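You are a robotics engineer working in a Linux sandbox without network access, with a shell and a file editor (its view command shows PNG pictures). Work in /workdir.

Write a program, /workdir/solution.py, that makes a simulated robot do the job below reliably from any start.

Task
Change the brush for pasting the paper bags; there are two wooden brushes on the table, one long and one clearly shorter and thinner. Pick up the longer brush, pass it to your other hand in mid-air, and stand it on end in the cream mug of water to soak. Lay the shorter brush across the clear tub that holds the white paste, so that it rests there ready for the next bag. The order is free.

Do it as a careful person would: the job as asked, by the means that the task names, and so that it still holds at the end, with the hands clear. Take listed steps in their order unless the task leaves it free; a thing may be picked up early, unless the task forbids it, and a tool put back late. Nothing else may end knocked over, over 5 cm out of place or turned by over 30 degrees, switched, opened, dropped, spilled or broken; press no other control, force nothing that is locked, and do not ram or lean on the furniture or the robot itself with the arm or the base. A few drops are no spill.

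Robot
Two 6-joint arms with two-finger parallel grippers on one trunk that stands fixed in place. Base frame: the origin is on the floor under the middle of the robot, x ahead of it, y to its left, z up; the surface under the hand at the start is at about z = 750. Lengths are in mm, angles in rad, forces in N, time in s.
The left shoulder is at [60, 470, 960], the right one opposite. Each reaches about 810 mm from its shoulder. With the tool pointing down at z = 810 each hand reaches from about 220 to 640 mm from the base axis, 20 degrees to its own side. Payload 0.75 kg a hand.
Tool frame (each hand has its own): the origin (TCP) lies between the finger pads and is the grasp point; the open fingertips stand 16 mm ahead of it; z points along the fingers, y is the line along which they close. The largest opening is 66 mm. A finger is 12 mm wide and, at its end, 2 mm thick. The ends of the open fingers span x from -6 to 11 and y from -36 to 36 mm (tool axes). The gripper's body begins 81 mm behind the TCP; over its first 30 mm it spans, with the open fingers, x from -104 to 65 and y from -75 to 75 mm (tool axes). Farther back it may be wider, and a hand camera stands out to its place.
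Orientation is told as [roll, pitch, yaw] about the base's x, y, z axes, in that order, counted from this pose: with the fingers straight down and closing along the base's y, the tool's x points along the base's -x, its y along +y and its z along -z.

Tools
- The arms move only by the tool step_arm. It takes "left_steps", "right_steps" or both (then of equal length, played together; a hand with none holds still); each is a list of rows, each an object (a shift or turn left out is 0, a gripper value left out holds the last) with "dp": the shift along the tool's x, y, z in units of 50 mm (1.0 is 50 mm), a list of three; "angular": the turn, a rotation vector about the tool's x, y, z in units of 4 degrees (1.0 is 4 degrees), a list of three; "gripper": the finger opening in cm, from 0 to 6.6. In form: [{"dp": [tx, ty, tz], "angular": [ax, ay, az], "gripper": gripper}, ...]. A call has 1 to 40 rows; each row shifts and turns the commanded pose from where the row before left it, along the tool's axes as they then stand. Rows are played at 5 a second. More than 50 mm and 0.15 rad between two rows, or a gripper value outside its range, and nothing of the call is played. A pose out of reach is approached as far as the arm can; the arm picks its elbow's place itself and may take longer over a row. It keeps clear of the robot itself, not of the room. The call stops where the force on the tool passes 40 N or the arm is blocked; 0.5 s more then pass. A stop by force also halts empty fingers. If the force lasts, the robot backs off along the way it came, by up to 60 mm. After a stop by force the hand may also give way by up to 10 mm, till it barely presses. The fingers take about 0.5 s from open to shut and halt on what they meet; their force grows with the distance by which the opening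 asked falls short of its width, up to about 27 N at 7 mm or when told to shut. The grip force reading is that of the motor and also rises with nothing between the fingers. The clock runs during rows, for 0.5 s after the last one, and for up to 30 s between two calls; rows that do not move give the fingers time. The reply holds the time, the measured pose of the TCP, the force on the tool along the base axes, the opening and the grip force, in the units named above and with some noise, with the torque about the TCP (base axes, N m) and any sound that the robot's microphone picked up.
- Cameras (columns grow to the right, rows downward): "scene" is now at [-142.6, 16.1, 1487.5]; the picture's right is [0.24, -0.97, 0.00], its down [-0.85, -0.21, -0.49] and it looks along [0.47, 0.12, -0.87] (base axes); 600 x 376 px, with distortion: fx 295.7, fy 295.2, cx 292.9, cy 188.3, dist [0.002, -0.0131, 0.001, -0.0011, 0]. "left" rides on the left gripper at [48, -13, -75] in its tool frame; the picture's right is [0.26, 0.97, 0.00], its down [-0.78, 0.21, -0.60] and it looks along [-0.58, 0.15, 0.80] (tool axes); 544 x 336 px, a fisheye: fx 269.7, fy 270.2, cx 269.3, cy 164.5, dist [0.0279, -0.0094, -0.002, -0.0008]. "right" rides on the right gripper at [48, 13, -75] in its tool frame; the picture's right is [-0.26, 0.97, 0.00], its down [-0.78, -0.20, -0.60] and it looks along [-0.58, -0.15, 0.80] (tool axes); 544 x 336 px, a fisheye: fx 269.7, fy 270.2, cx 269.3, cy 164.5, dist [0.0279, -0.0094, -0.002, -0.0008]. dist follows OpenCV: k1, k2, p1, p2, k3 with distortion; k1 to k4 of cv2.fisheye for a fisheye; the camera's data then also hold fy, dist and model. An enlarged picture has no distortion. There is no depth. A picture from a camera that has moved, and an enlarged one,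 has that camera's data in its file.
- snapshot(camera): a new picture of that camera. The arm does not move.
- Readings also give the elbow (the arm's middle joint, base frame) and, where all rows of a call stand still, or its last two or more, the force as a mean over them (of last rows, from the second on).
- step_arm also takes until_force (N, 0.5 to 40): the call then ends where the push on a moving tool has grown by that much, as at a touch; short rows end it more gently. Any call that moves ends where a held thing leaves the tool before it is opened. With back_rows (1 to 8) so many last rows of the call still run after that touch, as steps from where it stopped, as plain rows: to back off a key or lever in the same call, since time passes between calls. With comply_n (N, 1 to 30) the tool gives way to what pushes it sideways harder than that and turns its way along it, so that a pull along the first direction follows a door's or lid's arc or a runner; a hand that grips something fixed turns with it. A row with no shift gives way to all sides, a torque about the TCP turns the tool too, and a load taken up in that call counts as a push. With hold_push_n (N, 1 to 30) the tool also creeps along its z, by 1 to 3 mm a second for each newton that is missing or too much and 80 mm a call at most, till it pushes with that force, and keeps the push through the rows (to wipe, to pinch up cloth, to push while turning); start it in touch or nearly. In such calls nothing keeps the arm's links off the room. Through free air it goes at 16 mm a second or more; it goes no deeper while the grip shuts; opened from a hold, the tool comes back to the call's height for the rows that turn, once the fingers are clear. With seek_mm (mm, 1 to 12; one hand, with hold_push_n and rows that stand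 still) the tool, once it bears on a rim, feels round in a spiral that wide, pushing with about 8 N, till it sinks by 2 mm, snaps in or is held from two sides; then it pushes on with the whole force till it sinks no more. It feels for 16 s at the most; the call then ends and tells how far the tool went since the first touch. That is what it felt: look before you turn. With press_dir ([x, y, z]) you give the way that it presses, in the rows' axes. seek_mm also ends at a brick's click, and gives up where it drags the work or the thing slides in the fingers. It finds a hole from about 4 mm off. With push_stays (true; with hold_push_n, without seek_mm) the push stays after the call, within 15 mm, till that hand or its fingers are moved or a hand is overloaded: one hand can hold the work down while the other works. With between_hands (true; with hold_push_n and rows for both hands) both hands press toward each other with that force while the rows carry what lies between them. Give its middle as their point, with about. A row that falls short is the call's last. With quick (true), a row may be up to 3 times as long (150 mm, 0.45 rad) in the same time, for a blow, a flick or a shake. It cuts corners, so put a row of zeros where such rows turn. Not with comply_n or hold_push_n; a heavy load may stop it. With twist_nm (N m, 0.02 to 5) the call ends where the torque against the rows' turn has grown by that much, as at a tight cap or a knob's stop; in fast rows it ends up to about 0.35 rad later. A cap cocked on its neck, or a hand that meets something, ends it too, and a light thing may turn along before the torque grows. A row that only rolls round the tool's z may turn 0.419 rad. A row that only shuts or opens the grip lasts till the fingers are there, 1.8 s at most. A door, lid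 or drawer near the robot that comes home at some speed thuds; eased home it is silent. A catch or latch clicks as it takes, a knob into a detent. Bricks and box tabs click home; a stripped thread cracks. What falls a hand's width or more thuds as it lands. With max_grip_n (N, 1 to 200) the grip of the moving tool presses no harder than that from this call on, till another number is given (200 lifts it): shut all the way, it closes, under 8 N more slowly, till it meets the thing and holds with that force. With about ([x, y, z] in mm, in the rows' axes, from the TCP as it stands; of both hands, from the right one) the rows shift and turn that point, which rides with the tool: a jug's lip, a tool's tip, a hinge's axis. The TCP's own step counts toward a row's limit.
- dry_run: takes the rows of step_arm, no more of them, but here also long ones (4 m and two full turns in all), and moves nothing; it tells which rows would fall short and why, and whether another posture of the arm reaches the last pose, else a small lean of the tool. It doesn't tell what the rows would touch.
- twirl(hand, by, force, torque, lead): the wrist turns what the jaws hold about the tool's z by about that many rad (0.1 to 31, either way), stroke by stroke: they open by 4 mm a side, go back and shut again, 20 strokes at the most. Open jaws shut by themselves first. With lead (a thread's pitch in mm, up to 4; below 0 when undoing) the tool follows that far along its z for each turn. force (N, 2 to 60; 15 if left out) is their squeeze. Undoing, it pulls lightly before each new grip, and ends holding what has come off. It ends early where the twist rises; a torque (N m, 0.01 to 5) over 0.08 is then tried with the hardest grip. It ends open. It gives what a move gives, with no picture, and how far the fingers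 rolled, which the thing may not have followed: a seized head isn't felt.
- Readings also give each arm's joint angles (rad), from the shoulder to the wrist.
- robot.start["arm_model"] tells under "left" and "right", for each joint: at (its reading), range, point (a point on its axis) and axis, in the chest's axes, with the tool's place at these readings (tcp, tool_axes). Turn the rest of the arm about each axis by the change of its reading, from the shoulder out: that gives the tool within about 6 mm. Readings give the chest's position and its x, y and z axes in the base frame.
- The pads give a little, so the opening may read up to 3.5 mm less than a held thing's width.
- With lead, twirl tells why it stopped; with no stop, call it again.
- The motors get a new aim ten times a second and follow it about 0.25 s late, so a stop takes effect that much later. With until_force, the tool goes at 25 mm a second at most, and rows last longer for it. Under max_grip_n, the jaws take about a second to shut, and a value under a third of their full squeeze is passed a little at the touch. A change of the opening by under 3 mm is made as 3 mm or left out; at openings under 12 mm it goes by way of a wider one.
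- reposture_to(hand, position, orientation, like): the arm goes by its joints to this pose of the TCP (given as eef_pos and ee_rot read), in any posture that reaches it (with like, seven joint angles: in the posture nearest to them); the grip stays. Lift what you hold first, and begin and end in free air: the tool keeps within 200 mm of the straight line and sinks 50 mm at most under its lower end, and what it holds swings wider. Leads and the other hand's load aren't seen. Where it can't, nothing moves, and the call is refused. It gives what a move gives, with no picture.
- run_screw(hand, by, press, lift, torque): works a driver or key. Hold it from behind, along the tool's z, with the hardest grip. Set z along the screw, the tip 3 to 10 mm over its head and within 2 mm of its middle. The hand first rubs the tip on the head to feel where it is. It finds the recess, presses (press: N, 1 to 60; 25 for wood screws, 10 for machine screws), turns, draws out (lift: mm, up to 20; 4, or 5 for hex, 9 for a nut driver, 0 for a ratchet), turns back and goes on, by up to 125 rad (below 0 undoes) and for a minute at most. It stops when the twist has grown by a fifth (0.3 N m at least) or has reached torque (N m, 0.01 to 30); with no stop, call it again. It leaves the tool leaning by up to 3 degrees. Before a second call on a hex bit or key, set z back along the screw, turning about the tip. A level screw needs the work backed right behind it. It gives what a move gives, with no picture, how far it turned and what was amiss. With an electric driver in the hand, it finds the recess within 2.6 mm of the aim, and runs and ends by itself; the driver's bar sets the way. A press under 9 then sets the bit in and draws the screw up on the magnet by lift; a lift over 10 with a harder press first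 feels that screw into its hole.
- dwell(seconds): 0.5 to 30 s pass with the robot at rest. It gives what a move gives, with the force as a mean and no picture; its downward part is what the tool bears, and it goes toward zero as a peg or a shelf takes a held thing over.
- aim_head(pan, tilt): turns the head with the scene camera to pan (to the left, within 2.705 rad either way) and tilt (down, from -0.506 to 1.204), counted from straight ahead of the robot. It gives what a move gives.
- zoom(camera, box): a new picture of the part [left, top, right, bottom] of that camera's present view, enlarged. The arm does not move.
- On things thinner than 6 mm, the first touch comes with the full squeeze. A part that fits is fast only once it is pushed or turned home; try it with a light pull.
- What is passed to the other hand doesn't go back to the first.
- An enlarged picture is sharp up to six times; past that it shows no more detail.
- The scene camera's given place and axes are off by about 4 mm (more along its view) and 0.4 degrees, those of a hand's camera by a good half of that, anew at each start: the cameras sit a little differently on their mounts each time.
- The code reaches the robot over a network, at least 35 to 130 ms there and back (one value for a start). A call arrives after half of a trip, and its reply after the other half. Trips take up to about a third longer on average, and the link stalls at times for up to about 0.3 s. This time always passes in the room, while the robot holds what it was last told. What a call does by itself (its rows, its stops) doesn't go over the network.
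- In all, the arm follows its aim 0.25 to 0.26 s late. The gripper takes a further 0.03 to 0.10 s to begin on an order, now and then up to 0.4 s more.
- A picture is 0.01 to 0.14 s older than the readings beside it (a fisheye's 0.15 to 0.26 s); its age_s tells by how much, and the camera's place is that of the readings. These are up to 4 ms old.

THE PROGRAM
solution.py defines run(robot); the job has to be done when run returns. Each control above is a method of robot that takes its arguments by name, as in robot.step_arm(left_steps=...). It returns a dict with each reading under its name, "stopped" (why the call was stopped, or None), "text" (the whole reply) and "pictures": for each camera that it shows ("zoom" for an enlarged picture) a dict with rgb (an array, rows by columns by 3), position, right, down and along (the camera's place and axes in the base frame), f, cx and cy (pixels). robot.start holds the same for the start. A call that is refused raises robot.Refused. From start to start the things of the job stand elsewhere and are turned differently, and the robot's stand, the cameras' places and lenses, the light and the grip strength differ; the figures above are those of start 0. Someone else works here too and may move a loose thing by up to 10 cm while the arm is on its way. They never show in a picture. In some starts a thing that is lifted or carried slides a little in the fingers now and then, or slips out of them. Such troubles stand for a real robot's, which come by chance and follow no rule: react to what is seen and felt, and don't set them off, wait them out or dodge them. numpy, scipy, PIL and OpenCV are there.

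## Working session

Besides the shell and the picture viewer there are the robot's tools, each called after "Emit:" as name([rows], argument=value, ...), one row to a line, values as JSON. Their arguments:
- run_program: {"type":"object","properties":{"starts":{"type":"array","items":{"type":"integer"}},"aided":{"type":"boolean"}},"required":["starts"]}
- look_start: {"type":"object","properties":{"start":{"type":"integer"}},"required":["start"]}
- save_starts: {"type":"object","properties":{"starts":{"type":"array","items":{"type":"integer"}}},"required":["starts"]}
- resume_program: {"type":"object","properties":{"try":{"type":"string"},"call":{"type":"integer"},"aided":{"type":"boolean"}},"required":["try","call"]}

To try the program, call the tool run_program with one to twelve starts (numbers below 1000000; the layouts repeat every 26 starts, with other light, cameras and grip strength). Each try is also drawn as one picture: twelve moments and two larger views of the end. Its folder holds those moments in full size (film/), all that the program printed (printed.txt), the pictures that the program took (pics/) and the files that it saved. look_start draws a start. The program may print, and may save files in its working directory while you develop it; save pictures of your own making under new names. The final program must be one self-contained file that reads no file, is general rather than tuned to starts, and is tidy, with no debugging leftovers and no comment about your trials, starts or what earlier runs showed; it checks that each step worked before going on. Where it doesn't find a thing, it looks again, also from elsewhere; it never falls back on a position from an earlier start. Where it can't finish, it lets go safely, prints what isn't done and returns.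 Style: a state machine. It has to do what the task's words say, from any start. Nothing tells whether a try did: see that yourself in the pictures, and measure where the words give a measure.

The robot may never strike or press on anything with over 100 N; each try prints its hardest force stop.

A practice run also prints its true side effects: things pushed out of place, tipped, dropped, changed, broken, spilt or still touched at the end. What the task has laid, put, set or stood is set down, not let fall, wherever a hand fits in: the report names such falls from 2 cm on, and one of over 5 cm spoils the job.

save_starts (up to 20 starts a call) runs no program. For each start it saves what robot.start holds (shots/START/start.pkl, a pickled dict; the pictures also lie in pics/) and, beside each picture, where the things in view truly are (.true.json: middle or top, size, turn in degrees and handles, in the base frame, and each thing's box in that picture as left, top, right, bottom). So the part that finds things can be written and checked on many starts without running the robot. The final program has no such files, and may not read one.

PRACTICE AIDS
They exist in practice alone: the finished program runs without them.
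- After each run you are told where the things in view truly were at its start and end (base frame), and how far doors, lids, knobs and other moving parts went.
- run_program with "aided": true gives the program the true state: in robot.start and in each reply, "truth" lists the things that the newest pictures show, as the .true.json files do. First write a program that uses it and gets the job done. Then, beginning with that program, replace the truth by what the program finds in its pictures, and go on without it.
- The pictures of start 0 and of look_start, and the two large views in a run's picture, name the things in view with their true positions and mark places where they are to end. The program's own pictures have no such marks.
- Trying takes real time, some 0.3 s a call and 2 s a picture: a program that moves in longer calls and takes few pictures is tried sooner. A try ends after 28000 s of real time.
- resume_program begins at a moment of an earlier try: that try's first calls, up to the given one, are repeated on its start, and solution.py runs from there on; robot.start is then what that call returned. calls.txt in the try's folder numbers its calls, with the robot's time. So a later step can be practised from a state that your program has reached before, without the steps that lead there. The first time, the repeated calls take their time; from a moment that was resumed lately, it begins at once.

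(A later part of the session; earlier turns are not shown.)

Emit:
run_program(starts=[3023,149,177,217,2021,2011], aided=true)

```text
start 3023: the program ran to its end; ended at 144 s after 87 calls; force stops 0; side effects: none; picture: runs/056_start3023/film.png
truly, at the start (base frame, mm): paste brush middle [464.0, 13.0, 811.0], turned 64.0 degrees; mug middle [487.0, -227.0, 797.0], turned 168.0 degrees; narrow brush middle [320.0, -27.0, 755.0], turned -63.0 degrees; paste tub middle [479.0, 13.0, 778.0], turned -81.0 degrees; starch paste middle [474.0, 27.0, 769.0]; half-made paper bag middle [418.0, 308.0, 754.0]; card mat middle [425.0, 312.0, 750.0], its own corners [[288.0, 541.0, 750.0], [276.0, 88.0, 750.0], [559.0, 101.0, 750.0], [575.0, 518.0, 750.0]], 100% lying open; paper sheet under the former middle [416.0, 342.0, 751.0], its own corners [[263.0, 568.0, 750.0], [274.0, 99.0, 751.0], [569.0, 139.0, 751.0], [558.0, 560.0, 750.0]], 100% lying open; cardboard former middle [503.0, 309.0, 753.0], turned -90.0 degrees; bone folder middle [492.0, -339.0, 753.0], turned -18.0 degrees
truly, at the end (base frame, mm): paste brush middle [550.0, -277.0, 898.0], turned 133.0 degrees; mug middle [487.0, -227.0, 797.0], turned 168.0 degrees; narrow brush middle [466.0, 28.0, 810.0], turned 9.0 degrees; paste tub middle [479.0, 14.0, 778.0], turned -81.0 degrees; paper sheet under the former middle [416.0, 342.0, 751.0], its own corners [[263.0, 568.0, 750.0], [274.0, 99.0, 751.0], [569.0, 139.0, 751.0], [558.0, 560.0, 750.0]], 100% lying open; half-made paper bag middle [418.0, 308.0, 754.0]; card mat middle [425.0, 312.0, 750.0], its own corners [[288.0, 541.0, 750.0], [276.0, 88.0, 750.0], [559.0, 101.0, 750.0], [575.0, 518.0, 750.0]],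 100% lying open; bone folder middle [492.0, -339.0, 753.0], turned -18.0 degrees; cardboard former middle [503.0, 309.0, 753.0], turned -90.0 degrees; paper bag middle [525.0, 661.0, 752.0]; paper bag middle [550.0, 700.0, 782.0]; paper bag middle [528.0, 708.0, 775.0]; paper bag middle [529.0, 703.0, 771.0]; paper bag middle [528.0, 700.0, 768.0]; paper bag middle [523.0, 699.0, 764.0]; paper bag middle [542.0, 705.0, 778.0]
Done.

start 149: the program ran to its end; ended at 159 s after 95 calls; force stops 0; side effects: none; picture: runs/056_start149/film.png
truly, at the start (base frame, mm): paste brush middle [364.0, 163.0, 811.0], turned 64.0 degrees; mug middle [379.0, -80.0, 797.0], turned -177.0 degrees; narrow brush middle [216.0, -20.0, 755.0], turned -78.0 degrees; paste tub middle [379.0, 163.0, 778.0], turned -81.0 degrees; starch paste middle [374.0, 177.0, 769.0]; half-made paper bag middle [318.0, 458.0, 754.0]; cardboard former middle [403.0, 459.0, 753.0], turned -90.0 degrees; card mat middle [325.0, 462.0, 750.0], its own corners [[188.0, 691.0, 750.0], [176.0, 238.0, 750.0], [459.0, 251.0, 750.0], [475.0, 668.0, 750.0]], 100% lying open; paper sheet under the former middle [316.0, 492.0, 751.0], its own corners [[163.0, 718.0, 750.0], [174.0, 249.0, 751.0], [469.0, 289.0, 751.0], [458.0, 710.0, 750.0]], 100% lying open; bone folder middle [392.0, -189.0, 753.0], turned -18.0 degrees; small paper sheet middle [682.0, 272.0, 751.0], its own corners [[605.0, 341.0, 751.0], [598.0, 212.0, 751.0], [758.0, 203.0, 751.0], [765.0, 333.0, 751.0]], 100% lying open; small paper sheet middle [683.0, 274.0, 751.0], its own corners [[603.0, 338.0, 751.0], [604.0, 208.0, 751.0], [764.0, 210.0, 751.0], [763.0, 340.0, 751.0]], 100% lying open; small paper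 sheet middle [685.0, 276.0, 751.0], its own corners [[604.0, 340.0, 751.0], [606.0, 210.0, 751.0], [766.0, 213.0, 751.0], [764.0, 343.0, 751.0]], 100% lying open
truly, at the end (base frame, mm): paste brush middle [456.0, -108.0, 902.0], turned 151.0 degrees; mug middle [379.0, -80.0, 797.0], turned -177.0 degrees; narrow brush middle [367.0, 167.0, 810.0], turned 8.0 degrees; paste tub middle [379.0, 164.0, 778.0], turned -81.0 degrees; half-made paper bag middle [318.0, 458.0, 754.0]; card mat middle [325.0, 462.0, 750.0], its own corners [[188.0, 691.0, 750.0], [176.0, 238.0, 750.0], [459.0, 251.0, 750.0], [475.0, 668.0, 750.0]], 100% lying open; paper sheet under the former middle [316.0, 492.0, 751.0], its own corners [[163.0, 718.0, 750.0], [174.0, 249.0, 751.0], [469.0, 289.0, 751.0], [458.0, 710.0, 750.0]], 100% lying open; cardboard former middle [403.0, 459.0, 753.0], turned -90.0 degrees; starch paste middle [376.0, 175.0, 769.0]; bone folder middle [392.0, -189.0, 753.0], turned -18.0 degrees
Done.

start 177: the program ran to its end; ended at 155 s after 89 calls; force stops 0; side effects: none; picture: runs/056_start177/film.png
truly, at the start (base frame, mm): paste brush middle [414.0, 163.0, 811.0], turned 64.0 degrees; mug middle [475.0, -87.0, 797.0], turned -176.0 degrees; narrow brush middle [243.0, 82.0, 755.0], turned 109.0 degrees; paste tub middle [429.0, 164.0, 778.0], turned -81.0 degrees; bone folder middle [442.0, -189.0, 753.0], turned -18.0 degrees; starch paste middle [424.0, 177.0, 769.0]; half-made paper bag middle [368.0, 458.0, 754.0]; card mat middle [375.0, 462.0, 750.0], its own corners [[238.0, 691.0, 750.0], [226.0, 238.0, 750.0], [509.0, 251.0, 750.0], [525.0, 668.0, 750.0]], 100% lying open; paper sheet under the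 former middle [366.0, 492.0, 751.0], its own corners [[213.0, 718.0, 750.0], [224.0, 249.0, 751.0], [519.0, 289.0, 751.0], [508.0, 710.0, 750.0]], 100% lying open; cardboard former middle [453.0, 459.0, 753.0], turned -90.0 degrees; spare blank middle [681.0, -34.0, 751.0], its own corners [[551.0, 178.0, 751.0], [546.0, -242.0, 751.0], [811.0, -245.0, 751.0], [816.0, 175.0, 751.0]], 100% lying open; spare blank middle [683.0, -37.0, 752.0], its own corners [[555.0, 175.0, 752.0], [546.0, -245.0, 752.0], [811.0, -250.0, 752.0], [820.0, 170.0, 752.0]], 100% lying open; spare blank middle [683.0, -35.0, 750.0], its own corners [[556.0, 178.0, 750.0], [546.0, -242.0, 750.0], [811.0, -248.0, 751.0], [821.0, 171.0, 750.0]], 100% lying open; spare blank middle [684.0, -28.0, 751.0], its own corners [[549.0, 181.0, 751.0], [554.0, -239.0, 751.0], [819.0, -236.0, 751.0], [814.0, 184.0, 751.0]], 100% lying open; spare blank middle [687.0, -40.0, 750.0], its own corners [[550.0, 167.0, 750.0], [561.0, -253.0, 750.0], [825.0, -246.0, 750.0], [814.0, 174.0, 750.0]], 100% lying open; spare blank middle [689.0, -28.0, 751.0], its own corners [[553.0, 180.0, 751.0], [560.0, -240.0, 751.0], [825.0, -235.0, 751.0], [818.0, 185.0, 751.0]], 100% lying open
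truly, at the end (base frame, mm): paste brush middle [556.0, -103.0, 901.0], turned 164.0 degrees; mug middle [475.0, -87.0, 797.0], turned -176.0 degrees; narrow brush middle [412.0, 165.0, 810.0], turned 0.0 degrees; paste tub middle [429.0, 164.0, 778.0], turned -81.0 degrees; half-made paper bag middle [368.0, 458.0, 754.0]; paper sheet under the former middle [366.0, 492.0, 751.0], its own corners [[213.0, 718.0, 750.0], [224.0, 249.0, 751.0], [519.0, 289.0, 751.0], [508.0, 710.0, 750.0]], 100% lying open; card mat middle [375.0, 462.0, 750.0], its own corners [[238.0, 691.0, 750.0], [226.0, 238.0, 750.0], [509.0, 251.0, 750.0], [525.0, 668.0, 750.0]], 100% lying open; cardboard former middle [453.0, 459.0, 753.0], turned -90.0 degrees; starch paste middle [426.0, 175.0, 769.0]
Done.

start 217: the program ran to its end; ended at 150 s after 93 calls; force stops 0; side effects: none; picture: runs/056_start217/film.png
truly, at the start (base frame, mm): paste brush middle [408.0, -178.0, 811.0], turned 19.0 degrees; mug middle [258.0, -360.0, 797.0], turned -135.0 degrees; narrow brush middle [257.0, -181.0, 755.0], turned 50.0 degrees; paste tub middle [419.0, -187.0, 778.0], turned -126.0 degrees; starch paste middle [425.0, -175.0, 769.0]; bone folder middle [179.0, -446.0, 753.0], turned -63.0 degrees; spare blank middle [456.0, -509.0, 752.0], its own corners [[516.0, -268.0, 752.0], [213.0, -559.0, 752.0], [397.0, -750.0, 752.0], [700.0, -459.0, 752.0]], 100% lying open; spare blank middle [458.0, -505.0, 751.0], its own corners [[516.0, -264.0, 751.0], [215.0, -557.0, 751.0], [400.0, -747.0, 751.0], [701.0, -454.0, 751.0]], 100% lying open; spare blank middle [458.0, -508.0, 750.0], its own corners [[519.0, -267.0, 750.0], [215.0, -557.0, 750.0], [398.0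, -749.0, 751.0], [702.0, -459.0, 750.0]], 100% lying open; spare blank middle [464.0, -503.0, 751.0], its own corners [[516.0, -261.0, 751.0], [223.0, -561.0, 751.0], [412.0, -746.0, 751.0], [706.0, -446.0, 751.0]], 100% lying open; spare blank middle [458.0, -514.0, 750.0], its own corners [[506.0, -271.0, 750.0], [217.0, -575.0, 750.0], [410.0, -758.0, 750.0], [699.0, -453.0, 750.0]], 100% lying open; spare blank middle [468.0, -507.0, 751.0], its own corners [[518.0, -264.0, 751.0], [226.0, -566.0, 751.0], [417.0, -750.0, 751.0], [709.0, -448.0, 751.0]], 100% lying open; half-made paper bag middle [584.0, 64.0, 754.0]; card mat middle [592.0, 62.0, 750.0], its own corners [[657.0, 320.0, 750.0], [328.0, 8.0, 750.0], [538.0, -182.0, 750.0], [844.0, 101.0, 750.0]], 100% lying open; paper sheet under the former middle [606.0, 89.0, 751.0], its own corners [[658.0, 357.0, 750.0], [335.0, 18.0, 751.0], [572.0, -162.0, 751.0], [861.0, 143.0, 750.0]], 100% lying open
truly, at the end (base frame, mm): paste brush middle [335.0, -356.0, 898.0], turned 171.0 degrees; mug middle [258.0, -360.0, 797.0], turned -135.0 degrees; narrow brush middle [413.0, -180.0, 810.0], turned -36.0 degrees; paste tub middle [419.0, -187.0, 778.0], turned -126.0 degrees; spare blank middle [456.0, -509.0, 752.0], its own corners [[516.0, -268.0, 752.0], [213.0, -559.0, 752.0], [397.0, -750.0, 752.0], [700.0, -459.0, 752.0]], 100% lying open; spare blank middle [458.0, -505.0, 751.0], its own corners [[516.0, -264.0, 751.0], [215.0, -557.0, 751.0], [400.0, -747.0, 751.0], [701.0, -454.0, 751.0]], 100% lying open; spare blank middle [458.0, -508.0, 750.0], its own corners [[519.0, -267.0, 750.0], [215.0, -557.0, 750.0], [398.0, -749.0, 751.0], [702.0, -459.0, 750.0]], 100% lying open; spare blank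 middle [458.0, -514.0, 750.0], its own corners [[506.0, -271.0, 750.0], [217.0, -575.0, 750.0], [410.0, -758.0, 750.0], [699.0, -453.0, 750.0]], 100% lying open; spare blank middle [464.0, -503.0, 751.0], its own corners [[516.0, -261.0, 751.0], [223.0, -561.0, 751.0], [412.0, -746.0, 751.0], [706.0, -446.0, 751.0]], 100% lying open; spare blank middle [468.0, -507.0, 751.0], its own corners [[518.0, -264.0, 751.0], [226.0, -566.0, 751.0], [417.0, -750.0, 751.0], [709.0, -448.0, 751.0]], 100% lying open; bone folder middle [179.0, -446.0, 753.0], turned -63.0 degrees; starch paste middle [425.0, -175.0, 769.0]
Done.

start 2021: the program ran to its end; ended at 294 s after 193 calls; force stops 0; side effects: narrow brush is still touched; narrow brush was dropped, not set down; narrow brush was let fall 11 cm into its place; picture: runs/056_start2021/film.png
truly, at the start (base frame, mm): paste brush middle [364.0, 163.0, 811.0], turned 64.0 degrees; mug middle [379.0, -80.0, 797.0], turned -177.0 degrees; narrow brush middle [216.0, -20.0, 755.0], turned -78.0 degrees; paste tub middle [379.0, 163.0, 778.0], turned -81.0 degrees; starch paste middle [374.0, 177.0, 769.0]; bone folder middle [392.0, -189.0, 753.0], turned -18.0 degrees; half-made paper bag middle [318.0, 458.0, 754.0]; card mat middle [325.0, 462.0, 750.0], its own corners [[188.0, 691.0, 750.0], [176.0, 238.0, 750.0], [459.0, 251.0, 750.0], [475.0, 668.0, 750.0]], 100% lying open; cardboard former middle [403.0, 459.0, 753.0], turned -90.0 degrees; paper sheet under the former middle [316.0, 492.0, 751.0], its own corners [[163.0, 718.0, 750.0], [174.0, 249.0, 751.0], [469.0, 289.0, 751.0], [458.0, 710.0, 750.0]], 100% lying open
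truly, at the end (base frame, mm): paste brush middle [445.0, -124.0, 902.0], turned 138.0 degrees; mug middle [379.0, -80.0, 797.0], turned -177.0 degrees; narrow brush middle [254.0, 29.0, 795.0], turned -44.0 degrees; paste tub middle [379.0, 164.0, 778.0], turned -81.0 degrees; half-made paper bag middle [318.0, 458.0, 754.0]; card mat middle [325.0, 462.0, 750.0], its own corners [[188.0, 691.0, 750.0], [176.0, 238.0, 750.0], [459.0, 251.0, 750.0], [475.0, 668.0, 750.0]], 100% lying open; paper sheet under the former middle [316.0, 492.0, 751.0], its own corners [[163.0, 718.0, 750.0], [174.0, 249.0, 751.0], [469.0, 289.0, 751.0], [458.0, 710.0, 750.0]], 100% lying open; cardboard former middle [403.0, 459.0, 753.0], turned -90.0 degrees; starch paste middle [375.0, 176.0, 769.0]; bone folder middle [392.0, -189.0, 753.0], turned -18.0 degrees
lay_narrow: the narrow brush slipped out of the left hand
pick_narrow: the narrow brush is no longer where it was
pick_narrow: the narrow brush is no longer where it was
pick_narrow: the narrow brush is no longer where it was
pick_narrow: the left hand's camera does not find the narrow brush
Not done: the narrow brush is not seen lying across the tub

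start 2011: the program ran to its end; ended at 142 s after 90 calls; force stops 0; side effects: none; picture: runs/056_start2011/film.png
truly, at the start (base frame, mm): paste brush middle [408.0, -178.0, 811.0], turned 19.0 degrees; mug middle [258.0, -360.0, 797.0], turned -135.0 degrees; narrow brush middle [257.0, -181.0, 755.0], turned 50.0 degrees; paste tub middle [419.0, -188.0, 778.0], turned -126.0 degrees; starch paste middle [425.0, -175.0, 769.0]; bone folder middle [179.0, -446.0, 753.0], turned -63.0 degrees; half-made paper bag middle [584.0, 64.0, 754.0]; card mat middle [592.0, 62.0, 750.0], its own corners [[657.0, 320.0, 750.0], [328.0, 8.0, 750.0], [538.0, -182.0, 750.0], [844.0, 101.0, 750.0]], 100% lying open; spare blank middle [458.0, -506.0, 751.0], its own corners [[516.0, -264.0, 751.0], [215.0, -557.0, 751.0], [400.0, -747.0, 751.0], [701.0, -454.0, 751.0]], 100% lying open; spare blank middle [456.0, -509.0, 752.0], its own corners [[516.0, -268.0, 752.0], [213.0, -559.0, 752.0], [397.0, -750.0, 752.0], [700.0, -460.0, 752.0]], 100% lying open; spare blank middle [458.0, -508.0, 750.0], its own corners [[519.0, -267.0, 750.0], [215.0, -557.0, 750.0], [398.0, -749.0, 751.0], [702.0, -459.0, 750.0]], 100% lying open; spare blank middle [464.0, -503.0, 751.0], its own corners [[516.0, -261.0, 751.0], [222.0, -561.0, 751.0], [412.0, -746.0, 751.0], [706.0, -446.0, 751.0]], 100% lying open; spare blank middle [458.0, -514.0, 750.0], its own corners [[506.0, -271.0, 750.0], [217.0, -575.0, 750.0], [409.0, -758.0, 750.0], [699.0, -453.0, 750.0]], 100% lying open; spare blank middle [468.0, -507.0, 751.0], its own corners [[518.0, -264.0, 751.0], [226.0, -566.0, 751.0], [417.0, -750.0, 751.0], [709.0, -448.0, 751.0]], 100% lying open; paper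 sheet under the former middle [606.0, 89.0, 751.0], its own corners [[658.0, 357.0, 750.0], [335.0, 18.0, 751.0], [572.0, -162.0, 751.0], [861.0, 143.0, 750.0]], 100% lying open
truly, at the end (base frame, mm): paste brush middle [310.0, -399.0, 898.0], turned 129.0 degrees; mug middle [258.0, -360.0, 797.0], turned -135.0 degrees; narrow brush middle [410.0, -179.0, 810.0], turned -35.0 degrees; paste tub middle [419.0, -187.0, 778.0], turned -126.0 degrees; spare blank middle [456.0, -509.0, 752.0], its own corners [[516.0, -268.0, 752.0], [213.0, -559.0, 752.0], [397.0, -750.0, 752.0], [700.0, -460.0, 752.0]], 100% lying open; spare blank middle [458.0, -506.0, 751.0], its own corners [[516.0, -264.0, 751.0], [215.0, -557.0, 751.0], [400.0, -747.0, 751.0], [701.0, -454.0, 751.0]], 100% lying open; spare blank middle [458.0, -508.0, 750.0], its own corners [[519.0, -267.0, 750.0], [215.0, -557.0, 750.0], [398.0, -749.0, 751.0], [702.0, -459.0, 750.0]], 100% lying open; spare blank middle [458.0, -514.0, 750.0], its own corners [[506.0, -271.0, 750.0], [217.0, -575.0, 750.0], [409.0, -758.0, 750.0], [699.0, -453.0, 750.0]], 100% lying open; spare blank middle [464.0, -503.0, 751.0], its own corners [[516.0, -261.0, 751.0], [222.0, -561.0, 751.0], [412.0, -746.0, 751.0], [706.0, -446.0, 751.0]], 100% lying open; spare blank middle [468.0, -507.0, 751.0], its own corners [[518.0, -264.0, 751.0], [226.0, -566.0, 751.0], [417.0, -750.0, 751.0], [709.0, -448.0, 751.0]], 100% lying open; bone folder middle [179.0, -446.0, 753.0], turned -63.0 degrees; starch paste middle [425.0, -175.0, 769.0]
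Done.
```

View /workdir/runs/056_start2021/film.png

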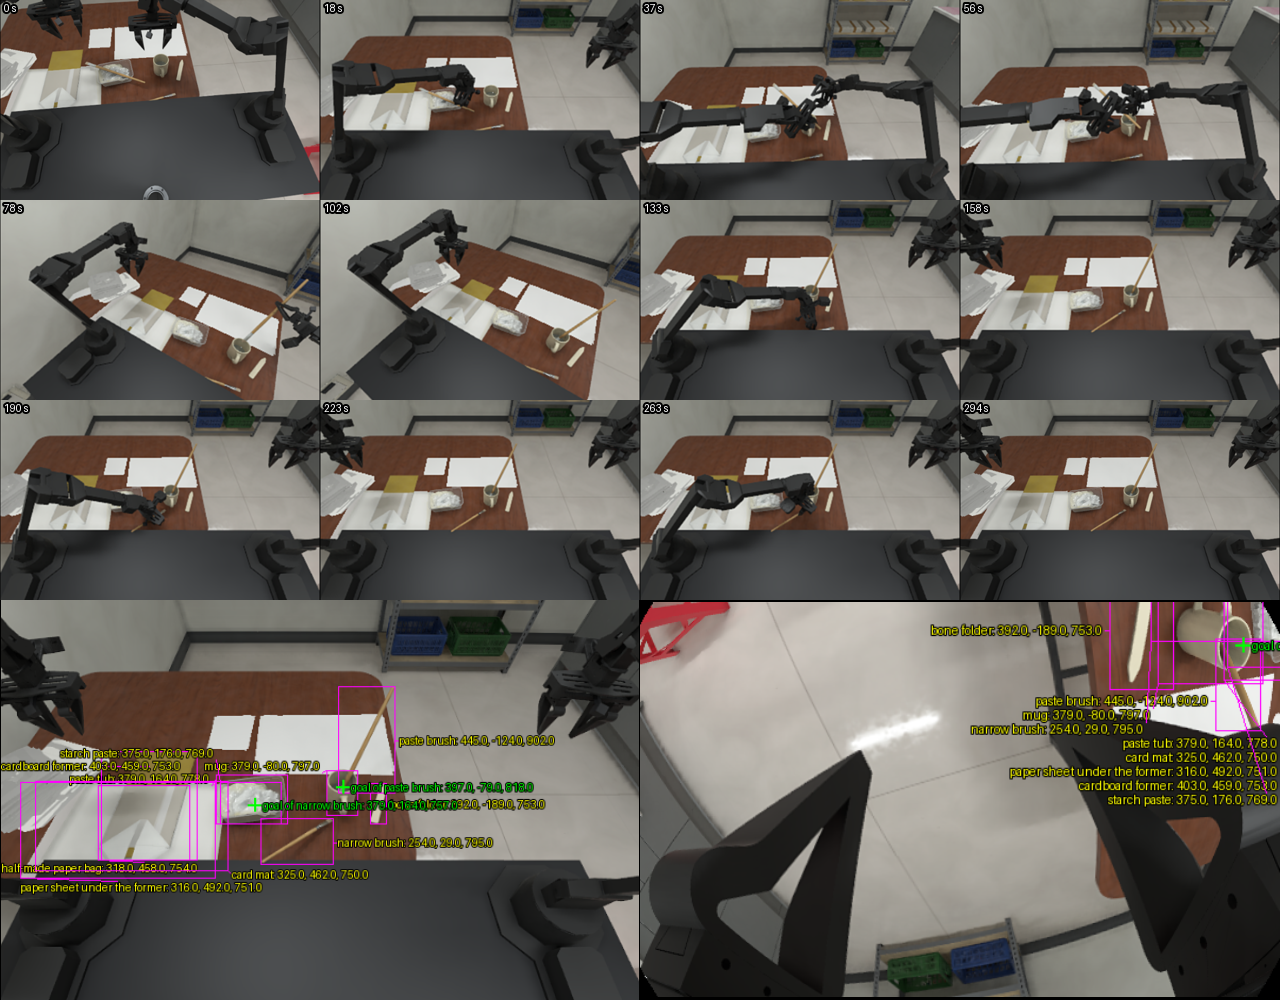

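```bash
cd /workdir && awk '/STATE pick_narrow/{f=1} f' runs/056_start2021/dbg.txt | grep -v "pic#" | cut -c1-190 | head -150
```

```text
STATE pick_narrow t110 cpu9
  plan left cost 2.0+1.1 s 135 z [-0.2 -0.  -1. ]
      t113 l n2 p[262.1  48.6 957. ] q[ -57   16   92  -21   62 -140] F[-7 11 -2] w37.9 g0.1 
      t119 l n26 p[239.5 -20.9 848.5] q[-66  43  65 -12  76  21] F[-9 21  1] w37.9 g0.1 
      t120 l n5 p[234.  -22.8 832.3] q[-66  44  66 -12  73  21] F[ 2 -3  5] w37.9 g0.1 
    measure n32 whole[0 1] misfit 3.0 bias 0.10 d [-0.6  1.6 -2.5] a [ 0.2 -2. ]
  standoff 65.0 error [ 2.2 -1.8  0.5] moved [-1.1  0.4  2.8]
      t122 l n6 p[224.7 -22.2 796. ] q[-67  47  69 -12  68  22] F[ 2 -4  6] w37.9 g0.0 
    measure n46 whole[0 1] misfit 23.2 bias -0.46 d [32.3 20.9 -2.7] a [ 1.4 -2.5]
  standoff 28.0 error [-31.7 -21.3  -3.7] moved [-17.1 -33.8  11. ]
  TROUBLE replan mid[199.1 -45.9 765.1] yaw-84.1 el4.7
      t124 l n8 p[229.1 -14.4 821.1] q[-66  45  67 -12  74  21] F[-1  1 -9] w37.9 g0.0 
STATE pick_narrow t124 cpu11
  plan left cost 7.5+1.8 s 155 z [-0.4 -0.3 -0.9]
      t127 l n2 p[229.8 -14.8 822.2] q[-66  45  67 -12  74  21] F[ 0 -1 -8] w37.9 g0.1 
      t128 l n6 p[237.7 -48.4 843.9] q[-61  43  71 -31  64  32] F[  7 -16  -4] w37.9 g0.0 
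      t130 l n5 p[233.5 -57.5 843. ] q[-62  43  71 -31  62  33] F[-2  5  5] w37.9 g0.0 
      t131 l n5 p[230.5 -55.2 822.5] q[-62  45  71 -32  61  34] F[-3  6  4] w37.9 g0.0 
    measure n34 whole[0 1] misfit 4.2 bias -0.04 d [12.8  2.3 -6.7] a [ 1.8 -1.9]
  standoff 65.0 error [-12.9  -2.4  -2.8] moved [  2.  -12.7   7.1]
      t133 l n6 p[216.5 -75.9 793.4] q[-65  51  65 -31  61  33] F[-8 18  4] w37.9 g0.0 
      t135 l n4 p[217.4 -78.1 794.6] q[-65  51  65 -31  61  33] F[-4 10  3] w37.9 g0.0 
    measure n29 whole[0 1] misfit 5.8 bias 0.05 d [ 1.6 -1.5 -0. ] a [ 0.3 -1.8]
  standoff 28.0 error [-0.4  1.7 -2.1] moved [  3.4 -12.6   6.4]
      t136 l n2 p[217.6 -78.6 794.6] q[-65  51  65 -31  61  33] F[0 0 2] w25.9 g0.1 
      t138 l n6 p[213.3 -86.1 775.5] q[-66  54  63 -32  59  33] F[-5 18 10] w25.7 g0.0 
    measure n27 whole[0 1] misfit 5.6 bias 0.10 d [-0.8 -0.2  0.2] a [ 0.4 -2. ]
  standoff 0 error [ 1.8 -1.4  5.4] moved [  3.5 -12.6   6.1]
      t139 l n2 p[212.7 -87.2 773.9] q[-66  54  63 -32  59  33] F[-6 14  7] w8.4 g32.7 
      t140 l n5 p[210.3 -84.  774. ] q[-66  54  63 -32  60  32] F[  9 -20  -9] w8.2 g33.7 
      t142 l n5 p[210.8 -84.4 792.1] q[-66  52  63 -31  61  31] F[  6 -14  -7] w8.2 g32.7 
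  before pull out [212.7 -87.2 795.9] [-0.2  1.  -0.3]
  after pull out [242.7  -7.2 795.9] [-0.2  1.  -0.3]
      t146 l n17 p[254.2   5.3 867.9] q[-56  33  83 -32  64  41] F[ 1 -4 -8] w8.2 g33.2 
STATE lay_narrow t146 cpu12
  plan cost 1.0 s 156 grip [154.    0.   -8.7] [-1.  -0.   0.2]
      t149 l n20 p[318.3  57.4 920.4] q[-50  23  88 -22  62   9] F[ 4 -2  1] w0.0 g25.9 stopped in row 9 (left hand): the held thing left the tool; the commanded pose is now the measured one
        NOW brush [250  28 796] -42.0 [746.0, 847.0] e tub [379 164 778] -81.0 [750.0, 806.0] paste [375 176 769]  794.0
   NOTE heard: thud
   TEXT time: 149.1 | left_eef_pos: [318.3, 57.4, 920.4] | left_ee_rot: [-0.342, -0.147, -0.855] | left_ft_force: [4.2, -2.1, 1.2] | left_wrist_torque: [0.12, 0.26, -0.08] | left_width: 0.0 
  TROUBLE the narrow brush slipped out of the left hand
STATE recover t149 cpu13
STATE survey t149 cpu13
      t153 l n16 p[ 341.7  468.2 1075.7] q[  1 -14 102  -1  92   1] F[11  0  3] w0.0 g26.1 
    mug share 0.88 ring 0.94
    tub score 0.99 paste 1.00 4077
    standing score 1.00 towards 318 veer 0 lean 34
    handle 1 narrow brush n52 whole[1 0] tufts[1.  0.1] misfit 50.3 bias 0.26 mid[226.6  91.1 755. ] yaw127.0 el0.0
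    handle 1 narrow brush n52 whole[0 1] tufts[0.1 1. ] misfit 9.2 bias -0.09 mid[264.5  40.7 755. ] yaw-53.0 el0.0
  mug [394.7 -76.5 845. ] 1 TRUE [379.0, -80.0, 797.0] yaw-177.0 foot750.0
  tub [373.7 165.3 806. ] 99 TRUE [379.0, 164.0, 778.0] yaw-81.0 foot750.0
  long mid[ 442.2 -119.4  898.4] yaw138.0 el-56.0 TRUE [445.0, -124.0, 902.0] yaw138.0 el57 foot755.0
  narrow mid[264.5  40.7 755. ] yaw-53.0 el0.0 TRUE [250.0, 28.0, 796.0] yaw-42.0 el22 foot746.0
STATE pick_narrow t153 cpu14
  plan left cost 1.2+1.7 s 125 z [ 0.  0. -1.]
      t158 l n2 p[ 340.3  468.6 1075.5] q[  1 -14 103  -1  93   0] F[10  0  4] w37.9 g0.1 
      t162 l n18 p[268.1  48.1 848.8] q[-64  31  86   1  63 -12] F[-6 13  2] w37.9 g0.1 
      t164 l n5 p[265.5  39.3 832.9] q[-65  33  86   1  61 -12] F[-3  8  4] w37.9 g0.1 
    measure n37 whole[0 1] misfit 26.0 bias 0.36 d [-13.5  18.5 -46.2] a [-6.  15.2]
  TROUBLE the narrow brush is no longer where it was
STATE recover t164 cpu15
      t165 l n5 p[262.6  40.6 834. ] q[-65  33  85   0  62 -12] F[-3  6 -4] w37.9 g0.0 
STATE survey t165 cpu15
      t169 l n18 p[ 344.4  471.1 1076.1] q[  2 -14 102  -2  93   2] F[12 -2  2] w37.9 g0.1 
    mug share 0.88 ring 0.95
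    tub score 0.99 paste 1.00 3913
    standing score 1.00 towards 318 veer 0 lean 34
    handle 1 narrow brush n52 whole[1 0] tufts[1.  0.1] misfit 50.5 bias 0.28 mid[227.2  91.5 755. ] yaw127.3 el0.0
    handle 1 narrow brush n52 whole[0 1] tufts[0.1 1. ] misfit 9.3 bias -0.06 mid[265.3  41.3 755. ] yaw-52.7 el0.0
  mug [394.7 -76.6 845. ] 1 TRUE [379.0, -80.0, 797.0] yaw-177.0 foot750.0
  tub [373.7 165.3 806. ] 99 TRUE [379.0, 164.0, 778.0] yaw-81.0 foot750.0
  long mid[ 442.2 -119.4  898.4] yaw138.0 el-56.0 TRUE [445.0, -124.0, 902.0] yaw138.0 el57 foot755.0
  narrow mid[265.3  41.3 755. ] yaw-52.7 el0.0 TRUE [251.0, 29.0, 796.0] yaw-43.0 el22 foot746.0
STATE pick_narrow t169 cpu16
  plan left cost 3.7+1.9 s 155 z [ 0.2 -0.2 -1. ]
      t174 l n2 p[ 343.6  471.6 1075.8] q[  2 -14 102  -2  93   2] F[ 8 -1  2] w37.9 g0.1 
      t178 l n18 p[271.2  44.5 846.4] q[-66  24 100   7  42 -17] F[-5 12  3] w37.9 g0.0 
      t180 l n5 p[272.7  32.4 828.6] q[-66  28  98   6  40 -16] F[-5 13  3] w37.9 g0.1 
    measure n29 whole[0 1] misfit 21.4 bias 0.24 d [-14.7  14.4 -36.8] a [-6.2 16.6]
  standoff 65.0 error [  5.  -14.7 -39.3] moved [-20.4   2.9  36.8]
      t181 l n6 p[253.7  32.7 851.6] q[-68  24  99   5  43 -25] F[  7 -15  -6] w37.9 g0.1 
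      t183 l n4 p[250.9  35.  865.4] q[-68  22  99   6  45 -26] F[  6 -14  -6] w37.9 g0.0 
    measure n32 whole[0 1] misfit 1.8 bias -0.06 d [ 1.7  0.6 -2.7] a [1.1 2.8]
  standoff 65.0 error [-3.2  0.1 -1.1] moved [-19.2   0.8  38.9]
      t185 l n6 p[256.   26.1 844.7] q[-68  26  98   6  41 -25] F[-6 13  4] w37.9 g0.0 
      t186 l n4 p[258.7  24.7 832.1] q[-67  28  98   6  40 -25] F[-5 12  4] w37.9 g0.1 
    measure n32 whole[0 1] misfit 3.2 bias -0.08 d [4.1 0.4 0.6] a [-0.3  2.5]
  standoff 28.0 error [0.8 0.2 0.7] moved [-19.6   0.6  38.6]
      t187 l n2 p[259.1  23.9 832.2] q[-67  28  98   6  40 -24] F[-5 10  4] w25.9 g0.0 
      t190 l n10 p[269.8  11.7 769.9] q[-67  37  94   7  34 -26] F[-7 17  9] w26.2 g0.2 
      t191 l n4 p[269.9  11.4 769.9] q[-67  37  94   7  34 -26] F[-9 17 14] w26.4 g1.5 
    measure n37 whole[0 1] misfit 49.6 bias -0.04 d [3.3 0.2 1.9] a [-0.2  0.5]
  standoff 0 error [  2.6  -0.6 -34.5] moved [-20.2   0.9  36.9]
      t192 l n2 p[270.   11.2 769.9] q[-67  37  94   7  34 -26] F[-8 16 14] w26.4 g1.4 
      t194 l n5 p[264.4  21.3 771.7] q[-67  36  96   7  35 -26] F[  6 -14 -10] w25.9 g0.0 
      t195 l n5 p[262.8  21.3 788.4] q[-67  34  96   6  37 -26] F[ 0  0 -8] w25.9 g0.2 
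      t197 l n6 p[268.7   5.8 786.8] q[-67  35  95   7  33 -26] F[-4  9  4] w25.9 g0.1 
      t198 l n4 p[268.2   6.5 782.4] q[-67  36  95   7  33 -26] F[-5 12  6] w25.9 g0.0 
      t200 l n4 p[268.5   6.  779.8] q[-67  36  95   7  33 -26] F[-5 10  5] w25.9 g0.0 
      t201 l n4 p[269.    5.7 777.7] q[-67  36  95   7  32 -26] F[-5 11  5] w25.9 g0.1 
      t203 l n4 p[269.    5.5 773.8] q[-67  37  95   7  32 -26] F[-4 11  5] w25.9 g0.0 
    measure n42 whole[0 1] misfit 51.4 bias -0.01 d [-0.4  0.7 -0.8] a [-1.2  0.9]
  standoff 0 error [  5.5   2.7 -32.7] moved [-20.6   0.1  37.7]
  TROUBLE replan mid[248.   32.5 802.3] yaw-45.5 el-23.4
      t206 l n13 p[250.3  35.8 865.6] q[-68  22  99   6  46 -26] F[  6 -14  -6] w25.9 g0.1 
STATE pick_narrow t206 cpu18
  plan left cost 4.2+1.3 s 105 z [-0.2  0.1 -1. ]
      t208 l n2 p[250.1  36.1 865.9] q[-68  22  99   6  46 -26] F[  5 -11  -5] w37.9 g0.0 
      t210 l n7 p[254.6  32.9 861.6] q[-63  39  70  -8  83 -14] F[-10  17  -1] w37.9 g0.0 
      t212 l n6 p[252.   37.1 831.4] q[-63  41  73  -8  79 -14] F[ 1 -3  6] w37.9 g0.1 
    measure n48 whole[0 1] misfit 23.9 bias 0.41 d [ -5.    1.6 -50.4] a [ 2.3 13.8]
  TROUBLE the narrow brush is no longer where it was
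STATE recover t212 cpu20
      t214 l n4 p[252.4  36.2 837.9] q[-63  41  71  -8  81 -14] F[-9 18  0] w37.9 g0.0 
STATE survey t214 cpu20
      t218 l n18 p[ 343.   468.9 1075. ] q[  0 -14 102  -1  93   0] F[12 -2  3] w37.9 g0.0 
    mug share 0.88 ring 0.94
    tub score 0.99 paste 1.00 3881
    standing score 1.00 towards 318 veer 0 lean 34
    handle 1 narrow brush n53 whole[1 0] tufts[1.  0.1] misfit 51.8 bias 0.30 mid[229.8  91.4 755. ] yaw126.4 el0.0
    handle 1 narrow brush n53 whole[0 1] tufts[0.1 1. ] misfit 9.1 bias -0.07 mid[267.1  40.6 755. ] yaw-53.6 el0.0
  mug [394.7 -76.5 845. ] 1 TRUE [379.0, -80.0, 797.0] yaw-177.0 foot750.0
  tub [373.7 165.3 806. ] 99 TRUE [379.0, 164.0, 778.0] yaw-81.0 foot750.0
  long mid[ 442.2 -119.3  898.4] yaw138.0 el-56.0 TRUE [445.0, -124.0, 902.0] yaw138.0 el57 foot755.0
  narrow mid[267.1  40.6 755. ] yaw-53.6 el0.0 TRUE [252.0, 29.0, 795.0] yaw-43.0 el21 foot746.0
STATE pick_narrow t218 cpu21
  plan left cost 5.1+1.2 s 145 z [ 0.2  0.1 -1. ]
      t223 l n2 p[ 341.9  469.3 1074.9] q[  0 -14 102   0  93   0] F[9 1 1] w37.9 g0.1 
      t230 l n34 p[264.8  14.9 850.5] q[-71  38  74  13  72 158] F[-6 16  2] w37.9 g0.1 
      t232 l n5 p[266.5  11.  832.5] q[-70  40  74  12  69 159] F[ 1 -3  6] w37.9 g0.1 
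    measure n80 whole[0 1] misfit 24.8 bias 0.75 d [ -7.3   1.7 -36.3] a [-1.  18.9]
  standoff 65.0 error [ -9.6   0.2 -32.8] moved [-11.8   0.4  35.2]
      t234 l n6 p[256.7  18.6 844.1] q[-71  39  75  12  73 158] F[  6 -15  -5] w37.9 g0.1 
      t235 l n5 p[254.6  15.5 864.9] q[-71  36  75  12  73 158] F[ 2 -4 -6] w37.9 g0.0 
    measure n65 whole[0 0] misfit 2.7 bias 0.16 d [-0.8 -0.6 -4.9] a [0.4 4.9]
  standoff 65.0 error [ 1.7 -0.5 -4.5] moved [-11.6  -0.5  40.1]
      t237 l n6 p[260.8  13.5 853.3] q[-71  36  77  12  69 157] F[ 0 -2  6] w37.9 g0.1 
      t239 l n5 p[260.8  18.7 833.3] q[-71  38  77  13  68 157] F[-1 -1  5] w37.9 g0.1 
    measure n59 whole[0 0] misfit 2.4 bias 0.06 d [ 5.3  0.6 -1.9] a [0.2 1.6]
  standoff 28.0 error [ 1.5  0.3 -1.7] moved [-11.8  -1.8  41.8]
      t240 l n2 p[261.3  19.2 832.8] q[-71  38  77  12  68 157] F[-1  3  4] w25.9 g0.1 
      t243 l n10 p[272.2  24.4 771.8] q[-69  44  79  13  60 157] F[-2 -4 13] w25.7 g0.1 
    measure n30 whole[0 0] misfit 18.3 bias -0.02 d [ 3.1  0.8 -0.3] a [ 0.2 -0.9]
  standoff 0 error [ -0.4   0.6 -36.6] moved [-12.3  -2.3  41.8]
      t244 l n2 p[272.2  24.4 771.8] q[-69  44  79  13  60 157] F[-2 -3 14] w25.7 g0.1 
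      t245 l n5 p[268.3  30.  773.9] q[-69  44  79  13  63 157] F[-1  7 -4] w25.9 g0.1 
      t247 l n5 p[266.1  23.9 785.7] q[-70  43  78  13  64 158] F[ 2  1 -9] w25.9 g0.0 
      t248 l n4 p[267.1  20.  795.4] q[-70  42  78  13  64 157] F[  3 -11  -8] w25.9 g0.1 
      t250 l n7 p[275.2  16.5 787.6] q[-69  43  79  13  60 157] F[ 0 -3  4] w25.9 g0.0 
      t252 l n4 p[275.2  16.4 785.1] q[-69  43  79  13  60 157] F[ 0 -2  5] w25.9 g0.2 
```

```bash
cd /workdir && for d in runs/056_*; do echo == $d; awk '/STATE lay_narrow/{f=1} f' $d/dbg.txt | grep -E "NOW|lay error|PASTE" | tail -6 | cut -c1-170; done
```

```text
== runs/056_start149
        NOW brush [371 164 853] 9.0 [843.0, 862.0] e tub [379 164 778] -81.0 [750.0, 806.0] paste [376 175 769]  794.0
        NOW brush [369 165 836] 9.0 [830.0, 843.0] e tub [379 164 778] -81.0 [750.0, 806.0] paste [376 175 769]  794.0
        NOW brush [367 166 814] 8.0 [806.0, 821.0] e tub [379 164 778] -81.0 [750.0, 806.0] paste [376 175 769]  794.0
  lay error [-1.3 -0.1 -2.2]
        NOW brush [367 167 810] 8.0 [805.0, 815.0] e tub [379 164 778] -81.0 [750.0, 806.0] paste [376 175 769]  794.0
        NOW brush [367 167 810] 8.0 [805.0, 815.0] e tub [379 164 778] -81.0 [750.0, 806.0] paste [376 175 769]  794.0
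== runs/056_start177
        NOW brush [415 164 842] 0.0 [827.0, 856.0] e tub [429 164 778] -81.0 [750.0, 806.0] paste [426 175 769]  794.0
        NOW brush [412 167 836] 0.0 [820.0, 851.0] e tub [429 164 778] -81.0 [750.0, 806.0] paste [426 175 769]  794.0
        NOW brush [413 166 820] 0.0 [805.0, 836.0] e tub [429 164 778] -81.0 [750.0, 806.0] paste [426 175 769]  794.0
  lay error [ 0.1 -0.3  1.8]
        NOW brush [412 165 810] 0.0 [805.0, 815.0] e tub [429 164 778] -81.0 [750.0, 806.0] paste [426 175 769]  794.0
        NOW brush [412 165 810] 0.0 [805.0, 815.0] e tub [429 164 778] -81.0 [750.0, 806.0] paste [426 175 769]  794.0
== runs/056_start2011
        NOW brush [ 416 -179  839] -36.0 [829.0, 849.0] e tub [ 419 -187  778] -126.0 [750.0, 806.0] paste [ 425 -175  769]  794.0
        NOW brush [ 411 -178  834] -36.0 [824.0, 844.0] e tub [ 419 -187  778] -126.0 [750.0, 806.0] paste [ 425 -175  769]  794.0
        NOW brush [ 411 -178  815] -35.0 [806.0, 825.0] e tub [ 419 -187  778] -126.0 [750.0, 806.0] paste [ 425 -175  769]  794.0
  lay error [-0.9  0.9  0.2]
        NOW brush [ 410 -179  810] -35.0 [805.0, 815.0] e tub [ 419 -187  778] -126.0 [750.0, 806.0] paste [ 425 -175  769]  794.0
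        NOW brush [ 410 -179  810] -35.0 [805.0, 815.0] e tub [ 419 -187  778] -126.0 [750.0, 806.0] paste [ 425 -175  769]  794.0
== runs/056_start2021
        NOW brush [250  28 796] -42.0 [746.0, 847.0] e tub [379 164 778] -81.0 [750.0, 806.0] paste [375 176 769]  794.0
== runs/056_start217
        NOW brush [ 421 -176  903] -31.0 [896.0, 910.0] e tub [ 419 -187  778] -126.0 [750.0, 806.0] paste [ 425 -175  769]  794.0
        NOW brush [ 415 -178  834] -36.0 [827.0, 841.0] e tub [ 419 -187  778] -126.0 [750.0, 806.0] paste [ 425 -175  769]  794.0
        NOW brush [ 413 -179  814] -36.0 [807.0, 821.0] e tub [ 419 -187  778] -126.0 [750.0, 806.0] paste [ 425 -175  769]  794.0
  lay error [ 0.6 -1.4  1.1]
        NOW brush [ 413 -179  810] -36.0 [805.0, 816.0] e tub [ 419 -187  778] -126.0 [750.0, 806.0] paste [ 425 -175  769]  794.0
        NOW brush [ 413 -180  810] -36.0 [805.0, 815.0] e tub [ 419 -187  778] -126.0 [750.0, 806.0] paste [ 425 -175  769]  794.0
== runs/056_start3023
        NOW brush [470  30 838] 10.0 [830.0, 846.0] e tub [479  14 778] -81.0 [750.0, 806.0] paste [475  26 769]  794.0
        NOW brush [467  31 833] 9.0 [826.0, 840.0] e tub [479  14 778] -81.0 [750.0, 806.0] paste [475  26 769]  794.0
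        NOW brush [466  30 818] 9.0 [811.0, 826.0] e tub [479  14 778] -81.0 [750.0, 806.0] paste [475  26 769]  794.0
  lay error [-1.  -0.1  2.7]
        NOW brush [466  28 810] 9.0 [805.0, 815.0] e tub [479  14 778] -81.0 [750.0, 806.0] paste [475  26 769]  794.0
        NOW brush [466  28 810] 9.0 [805.0, 815.0] e tub [479  14 778] -81.0 [750.0, 806.0] paste [475  26 769]  794.0
```

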